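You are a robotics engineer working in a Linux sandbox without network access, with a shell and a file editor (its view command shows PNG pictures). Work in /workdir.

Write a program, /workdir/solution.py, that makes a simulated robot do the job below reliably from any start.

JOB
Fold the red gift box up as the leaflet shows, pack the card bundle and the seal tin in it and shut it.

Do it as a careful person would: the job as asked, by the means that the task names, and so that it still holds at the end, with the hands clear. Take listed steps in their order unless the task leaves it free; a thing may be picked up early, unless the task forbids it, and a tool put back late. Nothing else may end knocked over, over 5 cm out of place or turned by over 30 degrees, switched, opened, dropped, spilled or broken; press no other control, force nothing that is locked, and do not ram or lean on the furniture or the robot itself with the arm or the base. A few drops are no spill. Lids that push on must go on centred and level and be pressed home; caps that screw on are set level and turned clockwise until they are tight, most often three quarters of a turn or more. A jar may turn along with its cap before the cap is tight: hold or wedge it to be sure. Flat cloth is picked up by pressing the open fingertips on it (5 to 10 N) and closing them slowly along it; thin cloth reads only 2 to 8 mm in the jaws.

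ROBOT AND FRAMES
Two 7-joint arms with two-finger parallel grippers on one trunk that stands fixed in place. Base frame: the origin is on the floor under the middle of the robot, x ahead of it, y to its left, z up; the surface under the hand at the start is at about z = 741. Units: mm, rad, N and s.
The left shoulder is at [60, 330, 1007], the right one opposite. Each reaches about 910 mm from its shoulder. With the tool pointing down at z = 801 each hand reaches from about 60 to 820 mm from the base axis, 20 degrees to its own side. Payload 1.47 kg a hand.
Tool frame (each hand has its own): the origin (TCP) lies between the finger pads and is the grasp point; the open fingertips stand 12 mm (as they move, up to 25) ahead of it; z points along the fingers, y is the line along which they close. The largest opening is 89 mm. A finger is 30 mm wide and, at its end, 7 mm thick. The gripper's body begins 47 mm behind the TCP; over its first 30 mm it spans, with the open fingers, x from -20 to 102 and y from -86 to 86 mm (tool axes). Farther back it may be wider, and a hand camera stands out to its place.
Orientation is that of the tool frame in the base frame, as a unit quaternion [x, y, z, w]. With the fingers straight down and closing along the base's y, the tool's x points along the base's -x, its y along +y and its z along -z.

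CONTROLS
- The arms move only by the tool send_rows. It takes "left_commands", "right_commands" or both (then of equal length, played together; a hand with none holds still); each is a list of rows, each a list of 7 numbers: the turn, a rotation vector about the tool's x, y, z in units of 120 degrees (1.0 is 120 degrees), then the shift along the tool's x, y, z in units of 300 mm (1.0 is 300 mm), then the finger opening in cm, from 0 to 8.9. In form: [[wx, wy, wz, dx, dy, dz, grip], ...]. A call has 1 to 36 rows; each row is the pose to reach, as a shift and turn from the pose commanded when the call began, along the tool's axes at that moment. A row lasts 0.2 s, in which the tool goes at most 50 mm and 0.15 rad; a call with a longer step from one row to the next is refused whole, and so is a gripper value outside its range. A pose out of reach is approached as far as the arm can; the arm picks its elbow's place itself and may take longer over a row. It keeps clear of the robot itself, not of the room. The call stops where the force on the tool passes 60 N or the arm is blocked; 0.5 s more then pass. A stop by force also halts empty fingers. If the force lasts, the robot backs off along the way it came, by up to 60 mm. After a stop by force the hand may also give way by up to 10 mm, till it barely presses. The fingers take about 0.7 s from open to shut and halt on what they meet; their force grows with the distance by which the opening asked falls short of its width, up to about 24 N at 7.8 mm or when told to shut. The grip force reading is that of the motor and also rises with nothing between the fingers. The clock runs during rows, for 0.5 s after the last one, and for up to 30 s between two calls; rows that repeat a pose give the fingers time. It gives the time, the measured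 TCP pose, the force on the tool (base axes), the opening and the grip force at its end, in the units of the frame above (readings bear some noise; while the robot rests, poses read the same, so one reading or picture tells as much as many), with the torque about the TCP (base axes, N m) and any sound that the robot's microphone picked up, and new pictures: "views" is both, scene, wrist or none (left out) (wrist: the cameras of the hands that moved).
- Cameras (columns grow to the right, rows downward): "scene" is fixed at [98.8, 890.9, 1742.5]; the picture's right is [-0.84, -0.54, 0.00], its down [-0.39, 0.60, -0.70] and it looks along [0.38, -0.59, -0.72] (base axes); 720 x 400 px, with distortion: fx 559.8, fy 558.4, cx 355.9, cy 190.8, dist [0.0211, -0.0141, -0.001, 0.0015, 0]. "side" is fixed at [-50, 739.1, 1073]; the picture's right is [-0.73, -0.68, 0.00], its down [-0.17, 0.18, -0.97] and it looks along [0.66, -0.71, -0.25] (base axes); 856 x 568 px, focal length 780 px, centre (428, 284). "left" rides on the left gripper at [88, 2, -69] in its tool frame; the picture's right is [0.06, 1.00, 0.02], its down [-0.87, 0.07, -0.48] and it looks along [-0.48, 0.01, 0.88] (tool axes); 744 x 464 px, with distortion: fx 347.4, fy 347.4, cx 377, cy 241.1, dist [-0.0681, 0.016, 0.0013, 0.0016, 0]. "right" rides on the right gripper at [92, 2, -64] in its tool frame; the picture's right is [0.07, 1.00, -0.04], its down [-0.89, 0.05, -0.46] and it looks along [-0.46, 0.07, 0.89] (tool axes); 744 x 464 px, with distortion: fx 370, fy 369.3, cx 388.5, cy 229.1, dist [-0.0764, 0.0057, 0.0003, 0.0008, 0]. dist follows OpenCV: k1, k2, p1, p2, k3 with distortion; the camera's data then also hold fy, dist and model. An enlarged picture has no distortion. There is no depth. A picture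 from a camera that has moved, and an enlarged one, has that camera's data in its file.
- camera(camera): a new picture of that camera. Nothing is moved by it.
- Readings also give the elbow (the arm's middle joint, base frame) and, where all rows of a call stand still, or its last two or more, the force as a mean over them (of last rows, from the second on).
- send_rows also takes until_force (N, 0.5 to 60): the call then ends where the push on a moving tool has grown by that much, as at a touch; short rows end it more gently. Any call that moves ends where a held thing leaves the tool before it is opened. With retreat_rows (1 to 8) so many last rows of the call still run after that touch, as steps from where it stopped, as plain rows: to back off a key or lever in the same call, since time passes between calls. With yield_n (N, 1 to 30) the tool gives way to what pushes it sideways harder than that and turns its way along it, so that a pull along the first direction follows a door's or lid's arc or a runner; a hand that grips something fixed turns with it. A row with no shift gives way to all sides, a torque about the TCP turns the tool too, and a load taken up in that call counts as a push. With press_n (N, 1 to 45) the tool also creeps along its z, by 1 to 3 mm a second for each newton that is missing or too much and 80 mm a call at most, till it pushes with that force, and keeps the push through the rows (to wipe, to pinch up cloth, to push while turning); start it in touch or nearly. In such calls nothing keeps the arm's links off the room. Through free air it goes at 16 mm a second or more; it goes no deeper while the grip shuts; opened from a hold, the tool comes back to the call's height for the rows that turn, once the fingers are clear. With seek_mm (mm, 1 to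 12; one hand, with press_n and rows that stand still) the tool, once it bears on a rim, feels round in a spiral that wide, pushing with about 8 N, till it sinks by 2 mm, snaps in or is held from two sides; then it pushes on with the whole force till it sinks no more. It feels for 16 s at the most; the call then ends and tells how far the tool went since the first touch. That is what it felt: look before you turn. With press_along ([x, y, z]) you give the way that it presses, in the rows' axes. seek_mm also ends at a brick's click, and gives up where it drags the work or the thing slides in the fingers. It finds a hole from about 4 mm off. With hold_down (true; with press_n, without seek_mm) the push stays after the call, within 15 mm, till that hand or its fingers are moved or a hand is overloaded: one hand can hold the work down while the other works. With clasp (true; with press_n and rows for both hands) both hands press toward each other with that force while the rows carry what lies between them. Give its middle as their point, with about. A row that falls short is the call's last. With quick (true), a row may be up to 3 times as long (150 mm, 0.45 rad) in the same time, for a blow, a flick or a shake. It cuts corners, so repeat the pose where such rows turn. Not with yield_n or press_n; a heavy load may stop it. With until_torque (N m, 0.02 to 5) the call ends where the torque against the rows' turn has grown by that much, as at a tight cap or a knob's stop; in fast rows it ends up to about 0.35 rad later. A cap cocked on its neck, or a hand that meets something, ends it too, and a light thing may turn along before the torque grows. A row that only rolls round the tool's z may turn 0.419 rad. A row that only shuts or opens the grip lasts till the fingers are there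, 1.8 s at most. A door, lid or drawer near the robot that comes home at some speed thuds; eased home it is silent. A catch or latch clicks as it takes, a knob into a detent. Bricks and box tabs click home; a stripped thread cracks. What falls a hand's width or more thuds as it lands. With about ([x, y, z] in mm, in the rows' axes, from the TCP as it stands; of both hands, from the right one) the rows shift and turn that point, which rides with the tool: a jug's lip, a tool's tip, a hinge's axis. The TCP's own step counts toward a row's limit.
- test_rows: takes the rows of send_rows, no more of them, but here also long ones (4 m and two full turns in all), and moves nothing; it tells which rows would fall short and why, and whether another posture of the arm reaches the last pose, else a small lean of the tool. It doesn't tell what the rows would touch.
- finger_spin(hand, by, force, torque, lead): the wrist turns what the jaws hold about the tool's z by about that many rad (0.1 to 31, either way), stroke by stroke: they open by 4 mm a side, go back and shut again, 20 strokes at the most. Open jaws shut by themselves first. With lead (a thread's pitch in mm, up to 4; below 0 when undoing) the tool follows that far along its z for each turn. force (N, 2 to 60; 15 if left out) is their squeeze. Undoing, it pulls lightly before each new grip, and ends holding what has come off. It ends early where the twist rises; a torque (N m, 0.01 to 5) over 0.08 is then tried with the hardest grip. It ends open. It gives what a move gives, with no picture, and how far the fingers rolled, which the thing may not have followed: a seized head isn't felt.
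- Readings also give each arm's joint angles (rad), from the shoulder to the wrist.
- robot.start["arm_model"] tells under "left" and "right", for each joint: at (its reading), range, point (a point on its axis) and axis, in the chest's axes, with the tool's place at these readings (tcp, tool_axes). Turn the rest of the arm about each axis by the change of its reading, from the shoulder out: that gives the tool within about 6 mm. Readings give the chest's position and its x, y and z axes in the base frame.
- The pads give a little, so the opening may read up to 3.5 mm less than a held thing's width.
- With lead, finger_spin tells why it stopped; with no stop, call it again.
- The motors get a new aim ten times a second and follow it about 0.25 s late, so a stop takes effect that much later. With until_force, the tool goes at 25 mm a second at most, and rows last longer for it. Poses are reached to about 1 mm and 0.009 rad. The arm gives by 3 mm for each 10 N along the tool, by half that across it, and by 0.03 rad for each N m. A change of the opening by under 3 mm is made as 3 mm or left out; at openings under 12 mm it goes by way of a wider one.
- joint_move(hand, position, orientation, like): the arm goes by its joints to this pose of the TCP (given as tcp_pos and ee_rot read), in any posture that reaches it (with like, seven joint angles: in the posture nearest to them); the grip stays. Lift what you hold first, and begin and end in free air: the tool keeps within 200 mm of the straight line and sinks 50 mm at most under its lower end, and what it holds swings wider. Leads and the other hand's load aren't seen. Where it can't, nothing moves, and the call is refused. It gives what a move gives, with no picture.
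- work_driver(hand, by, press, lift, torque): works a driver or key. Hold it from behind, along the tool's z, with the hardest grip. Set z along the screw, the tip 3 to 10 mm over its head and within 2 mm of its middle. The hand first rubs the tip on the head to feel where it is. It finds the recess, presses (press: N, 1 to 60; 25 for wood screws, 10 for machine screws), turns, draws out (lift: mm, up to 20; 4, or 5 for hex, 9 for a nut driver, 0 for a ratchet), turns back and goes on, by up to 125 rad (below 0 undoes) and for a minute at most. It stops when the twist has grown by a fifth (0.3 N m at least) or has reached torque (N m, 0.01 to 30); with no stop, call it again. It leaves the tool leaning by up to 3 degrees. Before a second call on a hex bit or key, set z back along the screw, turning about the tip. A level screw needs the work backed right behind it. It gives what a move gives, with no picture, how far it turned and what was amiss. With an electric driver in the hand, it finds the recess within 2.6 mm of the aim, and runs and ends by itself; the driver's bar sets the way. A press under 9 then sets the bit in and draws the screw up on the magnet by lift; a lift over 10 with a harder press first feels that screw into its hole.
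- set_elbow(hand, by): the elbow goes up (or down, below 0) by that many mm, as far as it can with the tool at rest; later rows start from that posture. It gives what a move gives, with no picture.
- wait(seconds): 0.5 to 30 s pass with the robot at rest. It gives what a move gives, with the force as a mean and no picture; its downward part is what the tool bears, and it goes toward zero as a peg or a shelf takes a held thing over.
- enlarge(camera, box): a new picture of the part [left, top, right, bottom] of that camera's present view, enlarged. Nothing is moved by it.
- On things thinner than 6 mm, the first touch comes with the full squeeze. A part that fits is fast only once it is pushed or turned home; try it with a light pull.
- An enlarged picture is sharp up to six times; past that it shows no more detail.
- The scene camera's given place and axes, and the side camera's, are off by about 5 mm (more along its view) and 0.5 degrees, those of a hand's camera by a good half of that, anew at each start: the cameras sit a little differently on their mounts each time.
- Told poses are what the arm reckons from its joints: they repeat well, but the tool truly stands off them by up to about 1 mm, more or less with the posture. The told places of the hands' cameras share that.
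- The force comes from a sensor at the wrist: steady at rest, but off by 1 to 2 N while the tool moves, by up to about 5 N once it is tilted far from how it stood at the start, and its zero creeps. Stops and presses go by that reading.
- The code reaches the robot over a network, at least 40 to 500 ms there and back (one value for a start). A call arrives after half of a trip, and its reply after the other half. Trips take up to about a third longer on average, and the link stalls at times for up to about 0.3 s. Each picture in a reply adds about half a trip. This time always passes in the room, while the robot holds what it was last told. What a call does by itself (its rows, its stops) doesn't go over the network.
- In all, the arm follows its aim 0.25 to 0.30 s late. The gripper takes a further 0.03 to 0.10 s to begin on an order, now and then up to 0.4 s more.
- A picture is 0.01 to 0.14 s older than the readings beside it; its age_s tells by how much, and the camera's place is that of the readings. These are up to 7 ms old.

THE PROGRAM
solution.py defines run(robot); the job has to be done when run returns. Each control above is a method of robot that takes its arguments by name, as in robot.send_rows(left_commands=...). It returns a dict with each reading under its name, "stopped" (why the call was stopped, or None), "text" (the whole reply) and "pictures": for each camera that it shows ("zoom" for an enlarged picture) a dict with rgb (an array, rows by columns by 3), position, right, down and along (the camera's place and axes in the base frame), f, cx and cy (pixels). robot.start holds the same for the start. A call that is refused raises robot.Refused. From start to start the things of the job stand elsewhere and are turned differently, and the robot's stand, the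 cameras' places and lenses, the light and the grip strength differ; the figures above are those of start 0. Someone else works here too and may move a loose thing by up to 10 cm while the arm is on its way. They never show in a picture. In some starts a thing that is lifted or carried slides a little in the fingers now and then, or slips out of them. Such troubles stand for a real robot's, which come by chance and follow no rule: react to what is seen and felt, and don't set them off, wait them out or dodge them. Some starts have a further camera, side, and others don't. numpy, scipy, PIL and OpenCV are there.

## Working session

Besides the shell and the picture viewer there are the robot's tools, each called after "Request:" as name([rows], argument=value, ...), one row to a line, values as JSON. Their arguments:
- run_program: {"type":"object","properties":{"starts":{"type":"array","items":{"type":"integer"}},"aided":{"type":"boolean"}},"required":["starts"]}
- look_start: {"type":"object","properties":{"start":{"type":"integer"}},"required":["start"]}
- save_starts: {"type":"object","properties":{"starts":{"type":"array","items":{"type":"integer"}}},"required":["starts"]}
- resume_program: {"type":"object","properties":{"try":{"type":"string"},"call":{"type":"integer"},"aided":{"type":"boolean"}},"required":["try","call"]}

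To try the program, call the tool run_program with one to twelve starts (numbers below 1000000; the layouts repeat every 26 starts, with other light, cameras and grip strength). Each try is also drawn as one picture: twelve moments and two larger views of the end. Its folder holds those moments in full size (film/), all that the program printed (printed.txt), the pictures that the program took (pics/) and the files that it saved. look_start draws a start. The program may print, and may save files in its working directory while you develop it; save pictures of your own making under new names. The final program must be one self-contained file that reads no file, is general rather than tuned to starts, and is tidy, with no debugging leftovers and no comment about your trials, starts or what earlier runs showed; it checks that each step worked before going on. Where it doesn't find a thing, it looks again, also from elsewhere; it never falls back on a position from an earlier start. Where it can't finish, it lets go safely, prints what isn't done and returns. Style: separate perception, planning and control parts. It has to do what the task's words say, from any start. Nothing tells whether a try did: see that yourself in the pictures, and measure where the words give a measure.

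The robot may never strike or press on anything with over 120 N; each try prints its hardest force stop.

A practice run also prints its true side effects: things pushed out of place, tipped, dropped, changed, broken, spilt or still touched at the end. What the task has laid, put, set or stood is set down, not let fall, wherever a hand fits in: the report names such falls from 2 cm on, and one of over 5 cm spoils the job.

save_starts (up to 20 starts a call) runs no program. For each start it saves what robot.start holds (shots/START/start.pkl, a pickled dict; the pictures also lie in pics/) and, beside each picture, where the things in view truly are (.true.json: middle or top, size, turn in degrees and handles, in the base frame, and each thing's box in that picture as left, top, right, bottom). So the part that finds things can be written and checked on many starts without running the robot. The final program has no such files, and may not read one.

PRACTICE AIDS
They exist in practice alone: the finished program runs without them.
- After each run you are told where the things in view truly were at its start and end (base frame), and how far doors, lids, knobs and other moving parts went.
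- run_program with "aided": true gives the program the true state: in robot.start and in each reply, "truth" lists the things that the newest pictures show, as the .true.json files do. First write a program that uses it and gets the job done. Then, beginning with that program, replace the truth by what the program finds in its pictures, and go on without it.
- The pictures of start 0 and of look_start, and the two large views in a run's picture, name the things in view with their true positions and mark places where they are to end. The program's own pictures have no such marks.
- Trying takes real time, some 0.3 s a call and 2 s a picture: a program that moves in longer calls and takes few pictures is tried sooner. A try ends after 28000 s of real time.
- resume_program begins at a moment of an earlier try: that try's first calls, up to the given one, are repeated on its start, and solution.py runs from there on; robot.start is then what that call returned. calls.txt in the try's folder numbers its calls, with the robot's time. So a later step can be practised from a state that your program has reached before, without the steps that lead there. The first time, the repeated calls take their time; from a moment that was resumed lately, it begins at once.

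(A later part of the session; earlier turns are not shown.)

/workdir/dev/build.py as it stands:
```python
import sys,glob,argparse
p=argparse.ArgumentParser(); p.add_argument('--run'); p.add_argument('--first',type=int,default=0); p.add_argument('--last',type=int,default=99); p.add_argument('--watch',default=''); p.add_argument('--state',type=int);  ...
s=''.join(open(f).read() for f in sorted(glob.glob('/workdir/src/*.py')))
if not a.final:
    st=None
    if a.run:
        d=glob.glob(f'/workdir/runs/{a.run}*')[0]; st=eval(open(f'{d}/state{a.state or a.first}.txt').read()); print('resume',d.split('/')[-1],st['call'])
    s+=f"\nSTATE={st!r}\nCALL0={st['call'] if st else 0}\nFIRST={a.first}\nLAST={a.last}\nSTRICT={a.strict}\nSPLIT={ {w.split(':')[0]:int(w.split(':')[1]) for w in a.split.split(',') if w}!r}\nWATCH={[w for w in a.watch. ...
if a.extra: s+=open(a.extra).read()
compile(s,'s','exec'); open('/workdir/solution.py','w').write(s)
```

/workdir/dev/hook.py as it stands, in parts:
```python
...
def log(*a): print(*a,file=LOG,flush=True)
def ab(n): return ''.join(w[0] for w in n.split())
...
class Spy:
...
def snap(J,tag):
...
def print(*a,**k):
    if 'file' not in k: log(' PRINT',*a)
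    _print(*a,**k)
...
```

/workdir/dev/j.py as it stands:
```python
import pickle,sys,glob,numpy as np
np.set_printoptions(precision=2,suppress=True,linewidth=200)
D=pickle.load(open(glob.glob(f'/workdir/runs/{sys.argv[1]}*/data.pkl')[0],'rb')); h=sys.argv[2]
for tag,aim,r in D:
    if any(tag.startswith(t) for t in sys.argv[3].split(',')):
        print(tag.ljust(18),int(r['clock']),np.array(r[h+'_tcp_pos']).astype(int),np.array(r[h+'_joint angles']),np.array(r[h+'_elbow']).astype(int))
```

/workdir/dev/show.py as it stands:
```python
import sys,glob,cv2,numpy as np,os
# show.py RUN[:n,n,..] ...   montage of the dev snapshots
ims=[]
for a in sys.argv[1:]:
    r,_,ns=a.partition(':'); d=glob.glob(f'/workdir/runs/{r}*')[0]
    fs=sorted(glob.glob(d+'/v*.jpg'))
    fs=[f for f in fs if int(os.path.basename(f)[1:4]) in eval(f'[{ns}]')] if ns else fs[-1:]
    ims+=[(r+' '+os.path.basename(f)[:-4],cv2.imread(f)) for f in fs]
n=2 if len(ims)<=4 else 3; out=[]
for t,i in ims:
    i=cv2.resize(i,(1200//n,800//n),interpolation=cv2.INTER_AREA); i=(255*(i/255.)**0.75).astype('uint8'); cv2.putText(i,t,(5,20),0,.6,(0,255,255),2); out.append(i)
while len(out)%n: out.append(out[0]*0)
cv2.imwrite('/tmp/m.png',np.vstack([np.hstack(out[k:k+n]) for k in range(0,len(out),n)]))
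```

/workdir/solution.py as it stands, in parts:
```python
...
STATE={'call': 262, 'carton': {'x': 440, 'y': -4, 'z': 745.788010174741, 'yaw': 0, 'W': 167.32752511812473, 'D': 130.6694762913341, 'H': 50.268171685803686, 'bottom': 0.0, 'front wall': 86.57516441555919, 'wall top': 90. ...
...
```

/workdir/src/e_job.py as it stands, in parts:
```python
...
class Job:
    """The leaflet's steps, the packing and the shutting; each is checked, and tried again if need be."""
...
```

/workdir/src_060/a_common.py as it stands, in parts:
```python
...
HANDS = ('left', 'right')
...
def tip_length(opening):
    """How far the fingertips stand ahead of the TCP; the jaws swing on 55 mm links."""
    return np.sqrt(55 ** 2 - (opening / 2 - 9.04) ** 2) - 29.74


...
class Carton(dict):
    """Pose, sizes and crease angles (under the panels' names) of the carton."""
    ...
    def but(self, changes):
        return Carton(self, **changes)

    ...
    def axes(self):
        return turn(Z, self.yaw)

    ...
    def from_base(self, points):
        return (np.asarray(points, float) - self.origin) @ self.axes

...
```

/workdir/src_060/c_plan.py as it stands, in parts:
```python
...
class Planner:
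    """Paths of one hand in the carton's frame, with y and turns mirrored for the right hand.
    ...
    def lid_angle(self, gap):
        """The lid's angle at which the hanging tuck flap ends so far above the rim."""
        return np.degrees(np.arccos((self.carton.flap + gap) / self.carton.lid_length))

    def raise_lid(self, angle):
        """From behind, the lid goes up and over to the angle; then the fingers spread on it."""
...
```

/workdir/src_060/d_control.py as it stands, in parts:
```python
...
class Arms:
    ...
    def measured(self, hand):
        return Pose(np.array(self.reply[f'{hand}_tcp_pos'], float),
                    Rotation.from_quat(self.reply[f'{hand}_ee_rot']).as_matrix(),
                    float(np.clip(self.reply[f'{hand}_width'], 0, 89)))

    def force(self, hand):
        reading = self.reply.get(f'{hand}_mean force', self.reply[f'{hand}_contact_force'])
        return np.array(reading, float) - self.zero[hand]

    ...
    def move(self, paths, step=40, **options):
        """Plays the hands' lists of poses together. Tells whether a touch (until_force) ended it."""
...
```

Request:
resume_program(try="060_start137", call=267, aided=true)

```text
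start 137: the program crashed; ended at 641 s after 2 calls; force stops 1, the hardest at 70 N; side effects: gift box lid is still touched; picture: runs/064_start137/film.png
truly, at the start (base frame, mm): red gift box middle [516.0, -67.0, 747.0], turned -110.0 degrees; card bundle middle [530.0, 267.0, 755.0], turned -38.0 degrees; red gift box inside top [518.0, -68.0, 749.0], turned -110.0 degrees; seal tin middle [475.0, -246.0, 755.0], turned -116.0 degrees; red gift box left front ear middle [467.0, 67.0, 747.0], turned to -0.0 degrees (shut 90.0, open 0.0); red gift box right side middle [478.0, -169.0, 747.0], turned to -0.0 degrees (shut 90.0, open 0.0); red gift box right front ear middle [392.0, -137.0, 747.0], turned to -0.0 degrees (shut 90.0, open 0.0); red gift box right back ear middle [563.0, -200.0, 747.0], turned to 0.0 degrees (shut 90.0, open 0.0); red gift box front wall middle [431.0, -36.0, 747.0], turned to -0.0 degrees (shut 90.0, open 0.0); red gift box left side middle [553.0, 35.0, 747.0], turned to -0.0 degrees (shut 90.0, open 0.0); red gift box wall top middle [404.0, -26.0, 747.0], turned to -0.0 degrees (shut 90.0, open 0.0); red gift box inner wall middle [378.0, -16.0, 747.0], turned to -0.0 degrees (shut 90.0, open 0.0); red gift box back wall middle [601.0, -98.0, 747.0], turned to -0.0 degrees (shut 90.0, open 0.0); stamp cleaner bottle middle [711.0, 351.0, 858.0], turned -76.0 degrees; red gift box right lid wing middle [650.0, -220.0, 747.0], turned to 0.0 degrees (shut 90.0, open 0.0); red gift box left back ear middle [638.0, 4.0, 747.0], turned to 0.0 degrees (shut 90.0, open 0.0)
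truly, at the end (base frame, mm): red gift box middle [431.0, -5.0, 747.0], turned -91.0 degrees; card bundle middle [422.0, 35.0, 758.0], turned -1.0 degrees; red gift box inside top [433.0, -5.0, 749.0], turned -91.0 degrees; seal tin middle [399.0, -42.0, 758.0], turned 151.0 degrees; red gift box wall top middle [369.0, -4.0, 798.0], turned to 89.5 degrees (shut 90.0, open 0.0); red gift box front wall middle [365.0, -4.0, 773.0], turned to 89.4 degrees (shut 90.0, open 0.0); red gift box inner wall middle [373.0, -4.0, 773.0], turned to 89.7 degrees (shut 90.0, open 0.0); red gift box lid flap middle [406.0, -5.0, 883.0], turned to 56.6 degrees (shut 90.0, open 0.0); red gift box left front ear middle [369.0, 49.0, 772.0], turned to 89.6 degrees (shut 90.0, open 0.0); red gift box lid middle [467.0, -5.0, 841.0], turned to 54.6 degrees (shut 90.0, open 0.0); red gift box left lid wing middle [452.0, 74.0, 831.0], turned to 90.4 degrees (shut 90.0, open 0.0); red gift box right lid wing middle [450.0, -84.0, 831.0], turned to 89.7 degrees (shut 90.0, open 0.0); red gift box left side middle [432.0, 78.0, 773.0], turned to 91.5 degrees (shut 90.0, open 0.0); red gift box right side middle [430.0, -88.0, 773.0], turned to 91.5 degrees (shut 90.0, open 0.0); red gift box back wall middle [502.0, -6.0, 772.0], turned to 77.5 degrees (shut 90.0, open 0.0); red gift box left back ear middle [493.0, 49.0, 772.0], turned to 90.1 degrees (shut 90.0, open 0.0)
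truly, parts that move: red gift box left front ear turns from 90 (shut) to 0 (open) degrees: -0 at the start, -0 to 89.6 on the way, 89.6 at the end; red gift box right side turns from 90 (shut) to 0 (open) degrees: -0 at the start, -0 to 91.5 on the way, 91.5 at the end; red gift box right front ear turns from 90 (shut) to 0 (open) degrees: -0 at the start, -0 to -0 on the way, -0 at the end; red gift box right back ear turns from 90 (shut) to 0 (open) degrees: 0 at the start, 0 to 96.6 on the way, 91 at the end; red gift box front wall turns from 90 (shut) to 0 (open) degrees: -0 at the start, -0 to 89.4 on the way, 89.4 at the end; red gift box left side turns from 90 (shut) to 0 (open) degrees: -0 at the start, -0 to 91.5 on the way, 91.5 at the end; red gift box wall top turns from 90 (shut) to 0 (open) degrees: -0 at the start, -0 to 90.2 on the way, 89.5 at the end; red gift box inner wall turns from 90 (shut) to 0 (open) degrees: -0 at the start, -0 to 89.7 on the way, 89.7 at the end
Traceback (most recent call last):
  File "solution.py", line 1562, in run
    log({k:(v['centre'],v.get('yaw'),v.get('now'),v.get('tilt')) for k,v in s.T.items()})
            ~^^^^^^^^^^
KeyError: 'centre'
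```

Request:
resume_program(try="060_start137", call=271, aided=true)

```text
start 137: the program crashed; ended at 651 s after 2 calls; force stops 1, the hardest at 70 N; side effects: none; picture: runs/065_start137/film.png
truly, at the start (base frame, mm): red gift box middle [516.0, -67.0, 747.0], turned -110.0 degrees; card bundle middle [530.0, 267.0, 755.0], turned -38.0 degrees; red gift box inside top [518.0, -68.0, 749.0], turned -110.0 degrees; seal tin middle [475.0, -246.0, 755.0], turned -116.0 degrees; red gift box left front ear middle [467.0, 67.0, 747.0], turned to -0.0 degrees (shut 90.0, open 0.0); red gift box right side middle [478.0, -169.0, 747.0], turned to -0.0 degrees (shut 90.0, open 0.0); red gift box right front ear middle [392.0, -137.0, 747.0], turned to -0.0 degrees (shut 90.0, open 0.0); red gift box right back ear middle [563.0, -200.0, 747.0], turned to 0.0 degrees (shut 90.0, open 0.0); red gift box front wall middle [431.0, -36.0, 747.0], turned to -0.0 degrees (shut 90.0, open 0.0); red gift box left side middle [553.0, 35.0, 747.0], turned to -0.0 degrees (shut 90.0, open 0.0); red gift box wall top middle [404.0, -26.0, 747.0], turned to -0.0 degrees (shut 90.0, open 0.0); red gift box inner wall middle [378.0, -16.0, 747.0], turned to -0.0 degrees (shut 90.0, open 0.0); red gift box back wall middle [601.0, -98.0, 747.0], turned to -0.0 degrees (shut 90.0, open 0.0); stamp cleaner bottle middle [711.0, 351.0, 858.0], turned -76.0 degrees; red gift box right lid wing middle [650.0, -220.0, 747.0], turned to 0.0 degrees (shut 90.0, open 0.0); red gift box left back ear middle [638.0, 4.0, 747.0], turned to 0.0 degrees (shut 90.0, open 0.0)
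truly, at the end (base frame, mm): red gift box middle [429.0, -5.0, 747.0], turned -90.0 degrees; card bundle middle [419.0, 35.0, 758.0], turned 0.0 degrees; red gift box inside top [430.0, -5.0, 749.0], turned -90.0 degrees; seal tin middle [397.0, -42.0, 758.0], turned 151.0 degrees; red gift box lid flap middle [556.0, -5.0, 912.0], turned to 56.4 degrees (shut 90.0, open 0.0); red gift box left lid wing middle [533.0, 74.0, 848.0], turned to 90.4 degrees (shut 90.0, open 0.0); red gift box lid middle [549.0, -5.0, 839.0], turned to 27.6 degrees (shut 90.0, open 0.0); red gift box right lid wing middle [532.0, -84.0, 848.0], turned to 89.7 degrees (shut 90.0, open 0.0); red gift box wall top middle [366.0, -4.0, 798.0], turned to 89.5 degrees (shut 90.0, open 0.0); red gift box inner wall middle [370.0, -4.0, 773.0], turned to 89.7 degrees (shut 90.0, open 0.0); red gift box front wall middle [363.0, -4.0, 773.0], turned to 89.4 degrees (shut 90.0, open 0.0); red gift box right front ear middle [366.0, -57.0, 772.0], turned to 89.6 degrees (shut 90.0, open 0.0); red gift box left front ear middle [367.0, 49.0, 772.0], turned to 89.6 degrees (shut 90.0, open 0.0); red gift box left back ear middle [491.0, 50.0, 772.0], turned to 90.0 degrees (shut 90.0, open 0.0); red gift box right side middle [428.0, -88.0, 773.0], turned to 91.5 degrees (shut 90.0, open 0.0); red gift box back wall middle [512.0, -5.0, 765.0], turned to 43.7 degrees (shut 90.0, open 0.0)
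truly, parts that move: red gift box left front ear turns from 90 (shut) to 0 (open) degrees: -0 at the start, -0 to 89.6 on the way, 89.6 at the end; red gift box right side turns from 90 (shut) to 0 (open) degrees: -0 at the start, -0 to 91.5 on the way, 91.5 at the end; red gift box right front ear turns from 90 (shut) to 0 (open) degrees: -0 at the start, -0 to 89.6 on the way, 89.6 at the end; red gift box right back ear turns from 90 (shut) to 0 (open) degrees: 0 at the start, 0 to 90.5 on the way, 90.5 at the end; red gift box front wall turns from 90 (shut) to 0 (open) degrees: -0 at the start, -0 to 89.4 on the way, 89.4 at the end; red gift box left side turns from 90 (shut) to 0 (open) degrees: -0 at the start, -0 to 91.5 on the way, 91.5 at the end; red gift box wall top turns from 90 (shut) to 0 (open) degrees: -0 at the start, -0 to 89.5 on the way, 89.5 at the end; red gift box inner wall turns from 90 (shut) to 0 (open) degrees: -0 at the start, -0 to 89.7 on the way, 89.7 at the end
Traceback (most recent call last):
  File "solution.py", line 1562, in run
    log({k:(v['centre'],v.get('yaw'),v.get('now'),v.get('tilt')) for k,v in s.T.items()})
            ~^^^^^^^^^^
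KeyError: 'centre'
```

```bash
cd /workdir && for r in 063 064 065; do echo "## $r"; cut -c1-260 runs/${r}_start137/log.txt | grep -v chest; done; python dev/show.py 063_start137 064_start137 065_start137 062_start137:275; python dev/j.py 062_start137 left shut; sed -n 5p runs/062_start137/log.txt | sed 's/np.float64//g' | cut -c200-420
```

```text
## 063
clock: 634.2
left_tcp_pos: [656.2, 0.9, 885.3]
left_ee_rot: [0.707, 0.701, -0.062, 0.063]
left_contact_force: [0.6, -0.1, -0.4]
left_moment: [0.01, 0.09, -0.01]
left_width: 0.0
left_gripper_force: 22.4
left_joint angles: [0.747, 0.813, -0.478, 1.189, 0.548, 1.18, 1.772]
left_elbow: [256.0, 181.0, 1174.0]
right_tcp_pos: [345.4, -1.4, 791.8]
right_ee_rot: [0.003, 0.954, -0.001, 0.301]
right_contact_force: [0.5, -0.8, 0.9]
right_moment: [0.11, 0.16, 0.08]
right_width: 76.0
right_gripper_force: 0.1
right_joint angles: [0.443, 0.183, 0.545, 2.499, -1.426, 0.593, -0.892]
right_elbow: [136.1, -264.0, 1287.0]
left joints allow a turn about the tool's z of: [5.236, -1.396]
right joints allow a turn about the tool's z of: [3.84, -2.094]
  # 264 box[440  -4   0] err[ 5. -2.  0.] fw=89 wt=90 iw=89 bw=43 l=6 lf=55 ls=90 llw=90 lfe=90 lbe=90 rs=90 rlw=91 rbe=90
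## 064
clock: 639.6
left_tcp_pos: [439.4, -3.1, 902.0]
left_ee_rot: [0.708, 0.706, -0.001, 0.017]
left_contact_force: [0.8, -1.0, 0.4]
left_moment: [0.17, 0.11, 0.01]
left_width: 0.0
left_gripper_force: 0.1
left_joint angles: [1.332, 0.201, -0.642, 2.044, 0.157, 0.909, 2.175]
left_elbow: [114.0, 241.0, 1286.0]
right_tcp_pos: [341.5, -2.2, 791.5]
right_ee_rot: [0.004, 0.954, -0.004, 0.299]
right_contact_force: [0.9, -0.8, 1.1]
right_moment: [0.09, 0.24, 0.06]
right_width: 76.0
right_gripper_force: 0.2
right_joint angles: [0.449, 0.178, 0.552, 2.505, -1.408, 0.602, -0.897]
right_elbow: [135.1, -264.0, 1287.0]
left joints allow a turn about the tool's z of: [5.236, -0.873]
stops so far: 1, the hardest at 70 N
stopped in row 23 (left hand): the force on the tool passed its limit at 70 N (the readings are from after the stop); the commanded pose is now the measured one
  # 264 box[440  -4   0] err[9. 1. 1.] fw=89 wt=90 iw=90 bw=77 l=55 lf=57 ls=92 llw=90 lfe=90 lbe=90 rs=92 rlw=90 rbe=91
## 065
clock: 649.9
left_tcp_pos: [486.2, 17.1, 972.3]
left_ee_rot: [0.698, 0.716, -0.004, 0.007]
left_contact_force: [14.9, -15.7, 0.0]
left_moment: [0.64, 0.65, 0.69]
left_width: 0.0
left_gripper_force: 0.1
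left_joint angles: [-0.421, 1.299, 1.895, 1.702, -1.248, 1.827, 2.967]
left_elbow: [334.0, 398.0, 1102.0]
right_tcp_pos: [395.6, -11.3, 963.9]
right_ee_rot: [0.543, 0.807, -0.127, 0.193]
right_contact_force: [-13.9, 14.2, 0.3]
right_moment: [-0.5, -0.57, 1.12]
right_width: 0.0
right_gripper_force: 20.1
right_joint angles: [0.45, 0.187, 0.545, 1.861, -0.482, 1.424, -0.81]
right_elbow: [137.1, -263.0, 1287.0]
right hand out of reach, approached as far as the arm can: row 1 (row 1: the arm would meet the other arm; short by 8.0 mm and 0.087 rad)
left joints allow a turn about the tool's z of: [5.934, 0.0]
right joints allow a turn about the tool's z of: [0.524, -2.269]
stops so far: 1, the hardest at 70 N
  # 264 box[440  -4   0] err[11.  1.  0.] fw=89 wt=90 iw=90 bw=44 l=28 lf=56 ls=92 llw=90 lfe=90 lbe=90 rs=92 rlw=90 rfe=90
shut+13            638 [556 117 995] [ 0.98  0.27 -0.66  1.68  0.17  1.25  1.85] [ 152  250 1277]
shut+15            641 [656   1 883] [ 0.75  0.82 -0.48  1.18  0.55  1.18  1.78] [ 256  180 1173]
shut+16            649 [464  -2 836] [ 0.95  0.71 -0.51  1.49  0.54  1.5   1.87] [ 212  161 1199]
shut+17            652 [464  -1 835] [ 0.94  0.73 -0.51  1.47  0.54  1.52  1.87] [ 216  161 1196]
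shut+18            656 [465  -1 835] [ 0.94  0.72 -0.51  1.47  0.54  1.52  1.87] [ 216  161 1196]
shut+21            659 [458  -1 829] [ 1.08  0.58 -0.56  1.71  0.48  1.24  1.9 ] [ 178  167 1227]
shut+22            661 [458  -1 828] [ 1.08  0.59 -0.56  1.71  0.48  1.24  1.9 ] [ 178  167 1226]
shut+24            664 [450  -1 814] [ 1.31  0.43 -0.63  2.05  0.36  0.77  2.02] [ 132  183 1256]
shut+26            671 [450  -1 856] [ 1.33  0.35 -0.67  2.02  0.28  0.87  2.07] [ 124  203 1268]
shut+28            673 [450  -1 855] [ 1.33  0.35 -0.67  2.02  0.28  0.87  2.07] [ 125  203 1268]
shut+30            685 [555 117 995] [ 1.13  0.31 -0.83  1.68  0.23  1.26  1.81] [ 148  235 1276]
ront wall': (87.5845320963542), 'wall top': 90.0, 'inner wall': 90.0, 'back wall': (42.924835726893654), 'lid': (6.132136100495505), 'lid flap': (56.814220693347046), 'left side': (87.99988136904356), 'left lid wing': (88
```

View /tmp/m.png

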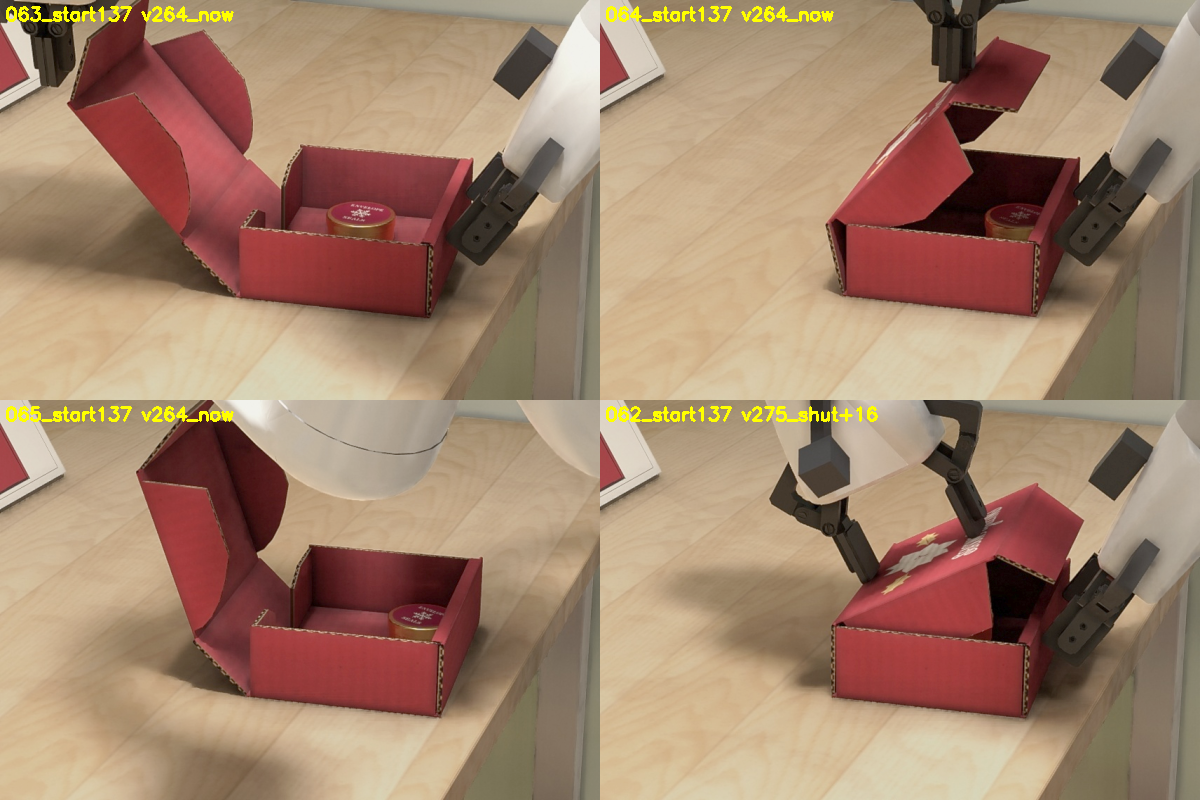

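```bash
cd /workdir && cp runs/062_start137/state17.txt runs/060_start137/state17.txt && cat > dev/x5.py <<'E'

def rep(J,tag):
    A=J.arms; s=J.robot; snap(J,tag)
    def tip(h):
        m=A.measured(h); return J.carton.from_base(m.position+m.axes[:,2]*tip_length(m.opening))
    log('   ',tag,*[f"{h[0]}{tip(h)} F{A.force(h)}" for h in HANDS],{ab(k):np.array(s.T[k]['centre']) for k in ('red gift box','seal tin','back wall') if k in s.T})
def run(robot):
    global SPY
    SPY=s=Spy(robot); J=s.job=Job(s); J.carton=Carton(STATE['carton']).but({'back wall':44,'lid':6.5}); J.mounts={h:np.array(v) for h,v in STATE['mounts'].items()}
    plan=J.plan('left'); ajar=plan.lid_angle(14); approach,path=plan.raise_lid(ajar)
    for a,b in ((0,10),(10,13),(13,16),(16,18),(18,20),(20,25),(25,31)):
        try: J.arms.move({'left':path[a:b]})
        except Failure as e: log(e); break
        finally: rep(J,f'p{b}')
E
python dev/build.py --run 060_start137 --first 17 --last 17 --strict 1 --extra dev/x5.py
```

```text
resume 060_start137 268
```

Request:
resume_program(try="060_start137", call=266, aided=true)

```text
start 137: the program ran to its end; ended at 652 s after 15 calls; force stops 0; side effects: gift box front is still touched; gift box lid is still touched; picture: runs/066_start137/film.png
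truly, at the start (base frame, mm): red gift box middle [516.0, -67.0, 747.0], turned -110.0 degrees; card bundle middle [530.0, 267.0, 755.0], turned -38.0 degrees; red gift box inside top [518.0, -68.0, 749.0], turned -110.0 degrees; seal tin middle [475.0, -246.0, 755.0], turned -116.0 degrees; red gift box left front ear middle [467.0, 67.0, 747.0], turned to -0.0 degrees (shut 90.0, open 0.0); red gift box right side middle [478.0, -169.0, 747.0], turned to -0.0 degrees (shut 90.0, open 0.0); red gift box right front ear middle [392.0, -137.0, 747.0], turned to -0.0 degrees (shut 90.0, open 0.0); red gift box right back ear middle [563.0, -200.0, 747.0], turned to 0.0 degrees (shut 90.0, open 0.0); red gift box front wall middle [431.0, -36.0, 747.0], turned to -0.0 degrees (shut 90.0, open 0.0); red gift box left side middle [553.0, 35.0, 747.0], turned to -0.0 degrees (shut 90.0, open 0.0); red gift box wall top middle [404.0, -26.0, 747.0], turned to -0.0 degrees (shut 90.0, open 0.0); red gift box inner wall middle [378.0, -16.0, 747.0], turned to -0.0 degrees (shut 90.0, open 0.0); red gift box back wall middle [601.0, -98.0, 747.0], turned to -0.0 degrees (shut 90.0, open 0.0); stamp cleaner bottle middle [711.0, 351.0, 858.0], turned -76.0 degrees; red gift box right lid wing middle [650.0, -220.0, 747.0], turned to 0.0 degrees (shut 90.0, open 0.0); red gift box left back ear middle [638.0, 4.0, 747.0], turned to 0.0 degrees (shut 90.0, open 0.0)
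truly, at the end (base frame, mm): red gift box middle [434.0, -2.0, 748.0], turned -90.0 degrees; card bundle middle [440.0, 35.0, 758.0], turned 0.0 degrees; red gift box inside top [436.0, -2.0, 749.0], turned -90.0 degrees; seal tin middle [439.0, -36.0, 758.0], turned 169.0 degrees; red gift box lid middle [446.0, -2.0, 826.0], turned to 61.6 degrees (shut 90.0, open 0.0); red gift box wall top middle [372.0, -1.0, 798.0], turned to 90.2 degrees (shut 90.0, open 0.0); red gift box front wall middle [369.0, -1.0, 773.0], turned to 89.4 degrees (shut 90.0, open 0.0); red gift box inner wall middle [376.0, -1.0, 773.0], turned to 89.0 degrees (shut 90.0, open 0.0); red gift box lid flap middle [375.0, -1.0, 844.0], turned to 54.9 degrees (shut 90.0, open 0.0); red gift box left front ear middle [373.0, 52.0, 773.0], turned to 89.6 degrees (shut 90.0, open 0.0); red gift box back wall middle [499.0, -2.0, 773.0], turned to 90.5 degrees (shut 90.0, open 0.0); red gift box right lid wing middle [434.0, -80.0, 811.0], turned to 91.3 degrees (shut 90.0, open 0.0); red gift box left lid wing middle [435.0, 77.0, 811.0], turned to 90.3 degrees (shut 90.0, open 0.0); red gift box right back ear middle [496.0, -58.0, 773.0], turned to 90.4 degrees (shut 90.0, open 0.0); red gift box left back ear middle [497.0, 53.0, 773.0], turned to 90.1 degrees (shut 90.0, open 0.0); red gift box right side middle [434.0, -86.0, 773.0], turned to 89.7 degrees (shut 90.0, open 0.0)
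truly, parts that move: red gift box left front ear turns from 90 (shut) to 0 (open) degrees: -0 at the start, -0 to 89.6 on the way, 89.6 at the end; red gift box right side turns from 90 (shut) to 0 (open) degrees: -0 at the start, -0 to 89.7 on the way, 89.7 at the end; red gift box right front ear turns from 90 (shut) to 0 (open) degrees: -0 at the start, -0 to -0 on the way, -0 at the end; red gift box right back ear turns from 90 (shut) to 0 (open) degrees: 0 at the start, 0 to 90.5 on the way, 90.4 at the end; red gift box front wall turns from 90 (shut) to 0 (open) degrees: -0 at the start, -0 to 89.5 on the way, 89.4 at the end; red gift box left side turns from 90 (shut) to 0 (open) degrees: -0 at the start, -0 to 89.7 on the way, 89.7 at the end; red gift box wall top turns from 90 (shut) to 0 (open) degrees: -0 at the start, -0 to 90.2 on the way, 90.2 at the end; red gift box inner wall turns from 90 (shut) to 0 (open) degrees: -0 at the start, -0 to 89 on the way, 89 at the end
```

```bash
cd /workdir && grep -v '^  >' runs/066_start137/log.txt | sed 's/array//g' | cut -c1-230; python dev/show.py 066_start137:271,273,275,277,279,281; for r in runs/05[468]*; do echo $r $(grep -h 'shut+16' $r/log.txt | cut -c15-70); done
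```

```text
  # 271 box[435.7  -2.1  -0.3] err[ 1.7 -0.1 -0.3] fw=89 wt=90 iw=89 bw=80 l=10 lf=55 ls=90 llw=90 lfe=90 lbe=90 rs=90 rlw=91 rbe=90
    p10 l[ 88.2  -0.2 144.3] F[ 0.7 -0.3 -0.6] r[-80.6   0.2  32.1] F[ 0.4 -0.9  0.9] {'rgb': ([434.,  -2., 747.]), 'st': ([440., -36., 758.]), 'bw': ([504.,  -2., 772.])}
  # 273 box[435.7  -2.1  -0.3] err[ 1.7 -0.1  0.7] bw=90 l=19
    p13 l[ 43.3  -0.3 140.3] F[2. 0. 0.] r[-80.9   0.2  32. ] F[-0.5 -0.8  0.7] {'rgb': ([434.,  -2., 748.]), 'st': ([440., -37., 759.]), 'bw': ([499.,  -2., 773.])}
  # 275 box[435.7  -2.1  -0.3] err[ 0.7 -0.1 -0.3] tilt1 l=37
    p16 l[ 13.9  -0.4 125.8] F[ 2.   0.1 -0.1] r[-80.9   0.3  32.2] F[-0.9 -0.4  0.7] {'rgb': ([435.,  -2., 748.]), 'st': ([440., -36., 759.]), 'bw': ([499.,  -2., 774.])}
  # 277 box[435.7  -2.1  -0.3] err[ 1.7 -0.1 -0.3] l=49
    p18 l[ -1.   -0.3 112.8] F[ 1.6 -0.4  0.2] r[-80.7   0.2  32.2] F[-0.2 -0.6  1.4] {'rgb': ([434.,  -2., 747.]), 'st': ([440., -36., 758.]), 'bw': ([499.,  -2., 773.])}
  # 279 box[435.7  -2.1  -0.3] err[ 1.7 -0.1 -0.3] l=61
    p20 l[-12.4  -0.2  96. ] F[ 0.9 -1.   0.5] r[-80.7   0.2  32.2] F[-0.1 -0.6  1.3] {'rgb': ([434.,  -2., 747.]), 'st': ([440., -36., 758.]), 'bw': ([499.,  -2., 773.])}
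  # 281 box[435.7  -2.1  -0.3] err[ 1.7 -0.1 -0.3]
    p25 l[ 2.9 -0.6 92.6] F[ 0.6 -0.7  0.7] r[-80.5   0.3  32. ] F[ 0.3 -0.7  1.2] {'rgb': ([434.,  -2., 747.]), 'st': ([439., -36., 758.]), 'bw': ([499.,  -2., 773.])}
  # 283 box[435.7  -2.1  -0.3] err[ 1.7 -0.1 -0.3]
    p31 l[20.8  0.5 75.9] F[ 0.7 -0.2  0.7] r[-80.6   0.3  32.1] F[ 0.2 -0.8  1. ] {'rgb': ([434.,  -2., 747.]), 'st': ([439., -36., 758.]), 'bw': ([500.,  -2., 773.])}
runs/054_start13 6 l[22. -0.2 77.2] F[2.2 0.5 4.1] w80
runs/054_start14 6 l[22.3 0.8 77.2] F[ 2.3 -0.7 4.6] w74
runs/054_start15 6 l[21.2 0.5 69.4] F[ 2.3 -1.2 4.6] w81
runs/054_start36 6 l[21.2 -0.4 72.3] F[ 3.6 -1.4 4.4] w77
runs/056_start41 6 l[20.7 -0.3 69.2] F[1.5 0. 4.7] w81
runs/056_start80 6 l[20.8 0.4 65.8] F[ 1.8 -0.1 4.3] w72
runs/056_start82 6 l[20.2 0.9 71.6] F[1.3 0.1 3.2] w79
runs/056_start85 6 l[22. 0.5 75.3] F[ 3.3 -1.2 4.8] w77
runs/056_start91 6 l[22.4 0. 77. ] F[ 3.3 -1.4 4.2] w81
runs/058_start106 6 l[20.7 0.1 66.5] F[ 2.8 -1.5 4.5] w73
runs/058_start108 6 l[20.3 -0. 72. ] F[ 2. -0.6 3.6] w78
runs/058_start112 6 l[21.3 0.3 67.5] F[ 1.6 -0.3 4.6] w72
runs/058_start119 6 l[21.1 0.3 68.8] F[ 1.4 -0.9 4.6] w81
```

View /tmp/m.png

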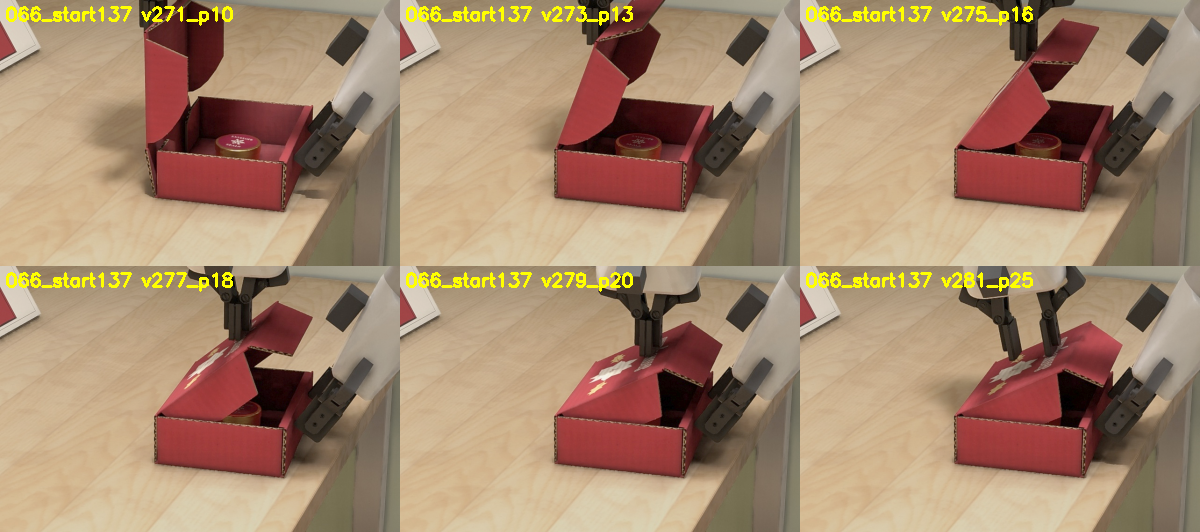

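```bash
cd /workdir && ls runs/064_start137/film; sed -i 's/for a,b in ((0,10).*/for a,b in ((0,16),(16,18),(18,20)):/' dev/x5.py && python dev/build.py --run 060_start137 --first 17 --last 17 --strict 1 --extra dev/x5.py; python - <<'E'
import numpy as np,glob
exec(''.join(open(f).read() for f in sorted(glob.glob('/workdir/src/*.py'))))
st=eval(open('runs/060_start137/state17.txt').read()); np.set_printoptions(precision=1,suppress=True)
for bw,l in ((43,6),(44,6.5),(40,12),(48,1),(35,19)):
    c=Carton(st['carton']).but({'back wall':bw,'lid':l}); p=Planner(c,'left'); a,path=p.raise_lid(p.lid_angle(14)); print(bw,l,a[-1].position)
c=Carton(st['carton']).but({'back wall':44,'lid':6.5}); p=Planner(c,'left'); a,path=p.raise_lid(p.lid_angle(14))
print(np.array([c.from_base(q.position+q.axes[:,2]*tip_length(q.opening))[[0,2]] for q in path]).T)
E
```

```text
00_619s.png
01_619s.png
02_619s.png
03_619s.png
04_619s.png
05_619s.png
06_641s.png
07_641s.png
08_641s.png
09_641s.png
10_641s.png
11_641s.png
resume 060_start137 268
43 6 [656.4   1.  884.5]
44 6.5 [653.4   1.1 887.2]
40 12 [653.3   1.1 886.6]
48 1 [653.3   1.1 887.6]
35 19 [652.5   1.1 885.7]
[[192.7 182.8 172.3 161.2 149.8 137.9 125.7 113.2 100.6  87.8  64.4  53.7
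   43.1  32.9  23.1  13.8   5.4  -1.4  -7.4 -12.5 -12.5  -8.7  -4.9  -1.2
    2.5   6.    9.3  12.5  15.5  18.3  20.9]
 [117.3 125.4 130.9 135.5 139.3 142.2 144.2 145.3 145.4 144.6 144.3 142.6
  139.9 136.1 131.4 125.9 119.4 112.3 104.4  96.   96.   95.5  94.7  93.5
   92.   90.1  87.9  85.3  82.4  79.2  75.7]]
```

Request:
resume_program(try="060_start137", call=266, aided=true)

```text
start 137: the program ran to its end; ended at 644 s after 7 calls; force stops 0; side effects: gift box front is still touched; gift box lid is still touched; picture: runs/067_start137/film.png
truly, at the start (base frame, mm): red gift box middle [516.0, -67.0, 747.0], turned -110.0 degrees; card bundle middle [530.0, 267.0, 755.0], turned -38.0 degrees; red gift box inside top [518.0, -68.0, 749.0], turned -110.0 degrees; seal tin middle [475.0, -246.0, 755.0], turned -116.0 degrees; red gift box left front ear middle [467.0, 67.0, 747.0], turned to -0.0 degrees (shut 90.0, open 0.0); red gift box right side middle [478.0, -169.0, 747.0], turned to -0.0 degrees (shut 90.0, open 0.0); red gift box right front ear middle [392.0, -137.0, 747.0], turned to -0.0 degrees (shut 90.0, open 0.0); red gift box right back ear middle [563.0, -200.0, 747.0], turned to 0.0 degrees (shut 90.0, open 0.0); red gift box front wall middle [431.0, -36.0, 747.0], turned to -0.0 degrees (shut 90.0, open 0.0); red gift box left side middle [553.0, 35.0, 747.0], turned to -0.0 degrees (shut 90.0, open 0.0); red gift box wall top middle [404.0, -26.0, 747.0], turned to -0.0 degrees (shut 90.0, open 0.0); red gift box inner wall middle [378.0, -16.0, 747.0], turned to -0.0 degrees (shut 90.0, open 0.0); red gift box back wall middle [601.0, -98.0, 747.0], turned to -0.0 degrees (shut 90.0, open 0.0);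 stamp cleaner bottle middle [711.0, 351.0, 858.0], turned -76.0 degrees; red gift box right lid wing middle [650.0, -220.0, 747.0], turned to 0.0 degrees (shut 90.0, open 0.0); red gift box left back ear middle [638.0, 4.0, 747.0], turned to 0.0 degrees (shut 90.0, open 0.0)
truly, at the end (base frame, mm): red gift box middle [434.0, -2.0, 747.0], turned -90.0 degrees; card bundle middle [440.0, 35.0, 758.0], turned 0.0 degrees; red gift box inside top [436.0, -2.0, 749.0], turned -90.0 degrees; seal tin middle [440.0, -36.0, 758.0], turned 169.0 degrees; red gift box wall top middle [372.0, -1.0, 798.0], turned to 90.2 degrees (shut 90.0, open 0.0); red gift box front wall middle [369.0, -1.0, 773.0], turned to 89.4 degrees (shut 90.0, open 0.0); red gift box inner wall middle [376.0, -1.0, 773.0], turned to 89.0 degrees (shut 90.0, open 0.0); red gift box lid middle [446.0, -2.0, 826.0], turned to 61.0 degrees (shut 90.0, open 0.0); red gift box lid flap middle [375.0, -1.0, 846.0], turned to 54.9 degrees (shut 90.0, open 0.0); red gift box left front ear middle [373.0, 53.0, 773.0], turned to 89.6 degrees (shut 90.0, open 0.0); red gift box right lid wing middle [434.0, -80.0, 811.0], turned to 91.3 degrees (shut 90.0, open 0.0); red gift box left lid wing middle [435.0, 77.0, 811.0], turned to 90.3 degrees (shut 90.0, open 0.0); red gift box back wall middle [499.0, -2.0, 773.0], turned to 90.5 degrees (shut 90.0, open 0.0); red gift box right side middle [434.0, -85.0, 773.0], turned to 89.7 degrees (shut 90.0, open 0.0); red gift box left side middle [435.0, 82.0, 773.0], turned to 89.7 degrees (shut 90.0, open 0.0); red gift box right back ear middle [495.0, -58.0, 773.0], turned to 90.5 degrees (shut 90.0, open 0.0)
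truly, parts that move: red gift box left front ear turns from 90 (shut) to 0 (open) degrees: -0 at the start, -0 to 89.6 on the way, 89.6 at the end; red gift box right side turns from 90 (shut) to 0 (open) degrees: -0 at the start, -0 to 89.7 on the way, 89.7 at the end; red gift box right front ear turns from 90 (shut) to 0 (open) degrees: -0 at the start, -0 to -0 on the way, -0 at the end; red gift box right back ear turns from 90 (shut) to 0 (open) degrees: 0 at the start, 0 to 90.5 on the way, 90.5 at the end; red gift box front wall turns from 90 (shut) to 0 (open) degrees: -0 at the start, -0 to 89.5 on the way, 89.4 at the end; red gift box left side turns from 90 (shut) to 0 (open) degrees: -0 at the start, -0 to 89.7 on the way, 89.7 at the end; red gift box wall top turns from 90 (shut) to 0 (open) degrees: -0 at the start, -0 to 90.2 on the way, 90.2 at the end; red gift box inner wall turns from 90 (shut) to 0 (open) degrees: -0 at the start, -0 to 89 on the way, 89 at the end
```

```bash
cd /workdir && grep -v '^  >' runs/067_start137/log.txt | sed 's/array//g' | cut -c1-230
```

```text
  # 271 box[435.7  -2.1  -0.3] err[ 1.7 -0.1 -0.3] tilt1 fw=90 wt=90 iw=89 bw=90 l=37 lf=55 ls=90 llw=90 lfe=90 lbe=90 rs=90 rlw=91 rbe=90
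    p16 l[ 14.1  -0.5 126.1] F[ 1.9 -0.4  0. ] r[-80.9   0.2  32.1] F[-1.2 -1.   0.9] {'rgb': ([434.,  -2., 748.]), 'st': ([440., -36., 759.]), 'bw': ([499.,  -2., 774.])}
  # 273 box[435.7  -2.1  -0.3] err[ 1.7 -0.1 -0.3] l=48
    p18 l[ -0.8  -0.6 112.8] F[1.6 0.  0.4] r[-80.5   0.2  32.1] F[-0.3 -1.   0.9] {'rgb': ([434.,  -2., 747.]), 'st': ([440., -36., 758.]), 'bw': ([499.,  -2., 773.])}
  # 275 box[435.7  -2.1  -0.3] err[ 1.7 -0.1 -0.3] l=61
    p20 l[-12.6  -0.3  96.8] F[ 1.1 -0.8  0.6] r[-80.7   0.3  32.1] F[-0.3 -0.7  1.1] {'rgb': ([434.,  -2., 747.]), 'st': ([440., -36., 758.]), 'bw': ([499.,  -2., 773.])}
```

```bash
cd /workdir && sed -i "s/for a,b in ((0,16).*/for a,b in ((0,19),(19,31)):/; s/'back wall':44,'lid':6.5/'back wall':43,'lid':6.1/" dev/x5.py && python dev/build.py --run 060_start137 --first 17 --last 17 --strict 1 --extra dev/x5.py; grep -h "^  S\|^ S" runs/05[468]*/log.txt | grep -c . ; for r in runs/05[468]*; do grep -h -A12 '== 17' $r/log.txt | grep '~' | cut -c1-80; done
```

```text
resume 060_start137 268
268
```

Request:
resume_program(try="060_start137", call=266, aided=true)

```text
start 137: the program ran to its end; ended at 646 s after 6 calls; force stops 0; side effects: gift box lid is still touched; picture: runs/068_start137/film.png
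truly, at the start (base frame, mm): red gift box middle [516.0, -67.0, 747.0], turned -110.0 degrees; card bundle middle [530.0, 267.0, 755.0], turned -38.0 degrees; red gift box inside top [518.0, -68.0, 749.0], turned -110.0 degrees; seal tin middle [475.0, -246.0, 755.0], turned -116.0 degrees; red gift box left front ear middle [467.0, 67.0, 747.0], turned to -0.0 degrees (shut 90.0, open 0.0); red gift box right side middle [478.0, -169.0, 747.0], turned to -0.0 degrees (shut 90.0, open 0.0); red gift box right front ear middle [392.0, -137.0, 747.0], turned to -0.0 degrees (shut 90.0, open 0.0); red gift box right back ear middle [563.0, -200.0, 747.0], turned to 0.0 degrees (shut 90.0, open 0.0); red gift box front wall middle [431.0, -36.0, 747.0], turned to -0.0 degrees (shut 90.0, open 0.0); red gift box left side middle [553.0, 35.0, 747.0], turned to -0.0 degrees (shut 90.0, open 0.0); red gift box wall top middle [404.0, -26.0, 747.0], turned to -0.0 degrees (shut 90.0, open 0.0); red gift box inner wall middle [378.0, -16.0, 747.0], turned to -0.0 degrees (shut 90.0, open 0.0); red gift box back wall middle [601.0, -98.0, 747.0], turned to -0.0 degrees (shut 90.0, open 0.0); stamp cleaner bottle middle [711.0, 351.0, 858.0], turned -76.0 degrees; red gift box right lid wing middle [650.0, -220.0, 747.0], turned to 0.0 degrees (shut 90.0, open 0.0); red gift box left back ear middle [638.0, 4.0, 747.0], turned to 0.0 degrees (shut 90.0, open 0.0)
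truly, at the end (base frame, mm): red gift box middle [465.0, -6.0, 747.0], turned -90.0 degrees; card bundle middle [455.0, 34.0, 758.0], turned 0.0 degrees; red gift box inside top [467.0, -6.0, 749.0], turned -90.0 degrees; seal tin middle [433.0, -43.0, 758.0], turned 146.0 degrees; red gift box lid middle [500.0, -6.0, 840.0], turned to 57.0 degrees (shut 90.0, open 0.0); red gift box lid flap middle [439.0, -6.0, 880.0], turned to 56.6 degrees (shut 90.0, open 0.0); red gift box front wall middle [400.0, -6.0, 773.0], turned to 90.1 degrees (shut 90.0, open 0.0); red gift box wall top middle [403.0, -6.0, 798.0], turned to 89.7 degrees (shut 90.0, open 0.0); red gift box inner wall middle [407.0, -6.0, 773.0], turned to 89.5 degrees (shut 90.0, open 0.0); red gift box left front ear middle [403.0, 47.0, 772.0], turned to 89.7 degrees (shut 90.0, open 0.0); red gift box right lid wing middle [485.0, -83.0, 829.0], turned to 96.6 degrees (shut 90.0, open 0.0); red gift box left lid wing middle [485.0, 73.0, 829.0], turned to 90.4 degrees (shut 90.0, open 0.0); red gift box back wall middle [536.0, -5.0, 772.0], turned to 76.7 degrees (shut 90.0, open 0.0); red gift box right back ear middle [510.0, -66.0, 772.0], turned to 128.0 degrees (shut 90.0, open 0.0); red gift box right side middle [465.0, -88.0, 773.0], turned to 91.7 degrees (shut 90.0, open 0.0); red gift box left side middle [465.0, 77.0, 773.0], turned to 91.5 degrees (shut 90.0, open 0.0)
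truly, parts that move: red gift box left front ear turns from 90 (shut) to 0 (open) degrees: -0 at the start, -0 to 90.2 on the way, 89.7 at the end; red gift box right side turns from 90 (shut) to 0 (open) degrees: -0 at the start, -0 to 91.7 on the way, 91.7 at the end; red gift box right front ear turns from 90 (shut) to 0 (open) degrees: -0 at the start, -0 to -0 on the way, -0 at the end; red gift box right back ear turns from 90 (shut) to 0 (open) degrees: 0 at the start, 0 to 135.4 on the way, 128 at the end; red gift box front wall turns from 90 (shut) to 0 (open) degrees: -0 at the start, -0 to 90.5 on the way, 90.1 at the end; red gift box left side turns from 90 (shut) to 0 (open) degrees: -0 at the start, -0 to 91.6 on the way, 91.5 at the end; red gift box wall top turns from 90 (shut) to 0 (open) degrees: -0 at the start, -0 to 90.4 on the way, 89.7 at the end; red gift box inner wall turns from 90 (shut) to 0 (open) degrees: -0 at the start, -0 to 89.6 on the way, 89.5 at the end
```

```bash
cd /workdir && grep -v '^  >' runs/068_start137/log.txt | sed 's/array//g' | cut -c1-230
```

```text
  # 271 box[435.7  -2.1  -0.3] err[7.7 2.9 0.7] fw=90 wt=90 iw=90 bw=75 l=57 lf=57 ls=92 llw=92 lfe=90 lbe=115 rs=92 rlw=90 rbe=135
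    p19 l[  3.2  -2.1 132.2] F[ 3.   8.8 44.1] r[-86.3  -0.3  32. ] F[-8.5 -3.3  2.5] {'rgb': ([428.,  -5., 747.]), 'st': ([396., -42., 758.]), 'bw': ([499.,  -6., 772.])}
  ~ 272 stopped in row 7 (right hand): the held thing left the tool
  # 274 box[435.7  -2.1  -0.3] err[-29.3   3.9  -0.3] rlw=96 rbe=129
    p31 l[22.8 -3.2 92. ] F[-10.6   2.   42.9] r[-81.2   0.1  32.5] F[ 0.6 -0.9  0.9] {'rgb': ([465.,  -6., 747.]), 'st': ([433., -43., 758.]), 'bw': ([536.,  -5., 772.])}
```

```bash
cd /workdir && python dev/show.py 068_start137:271,274
```

```text
(no output)
```

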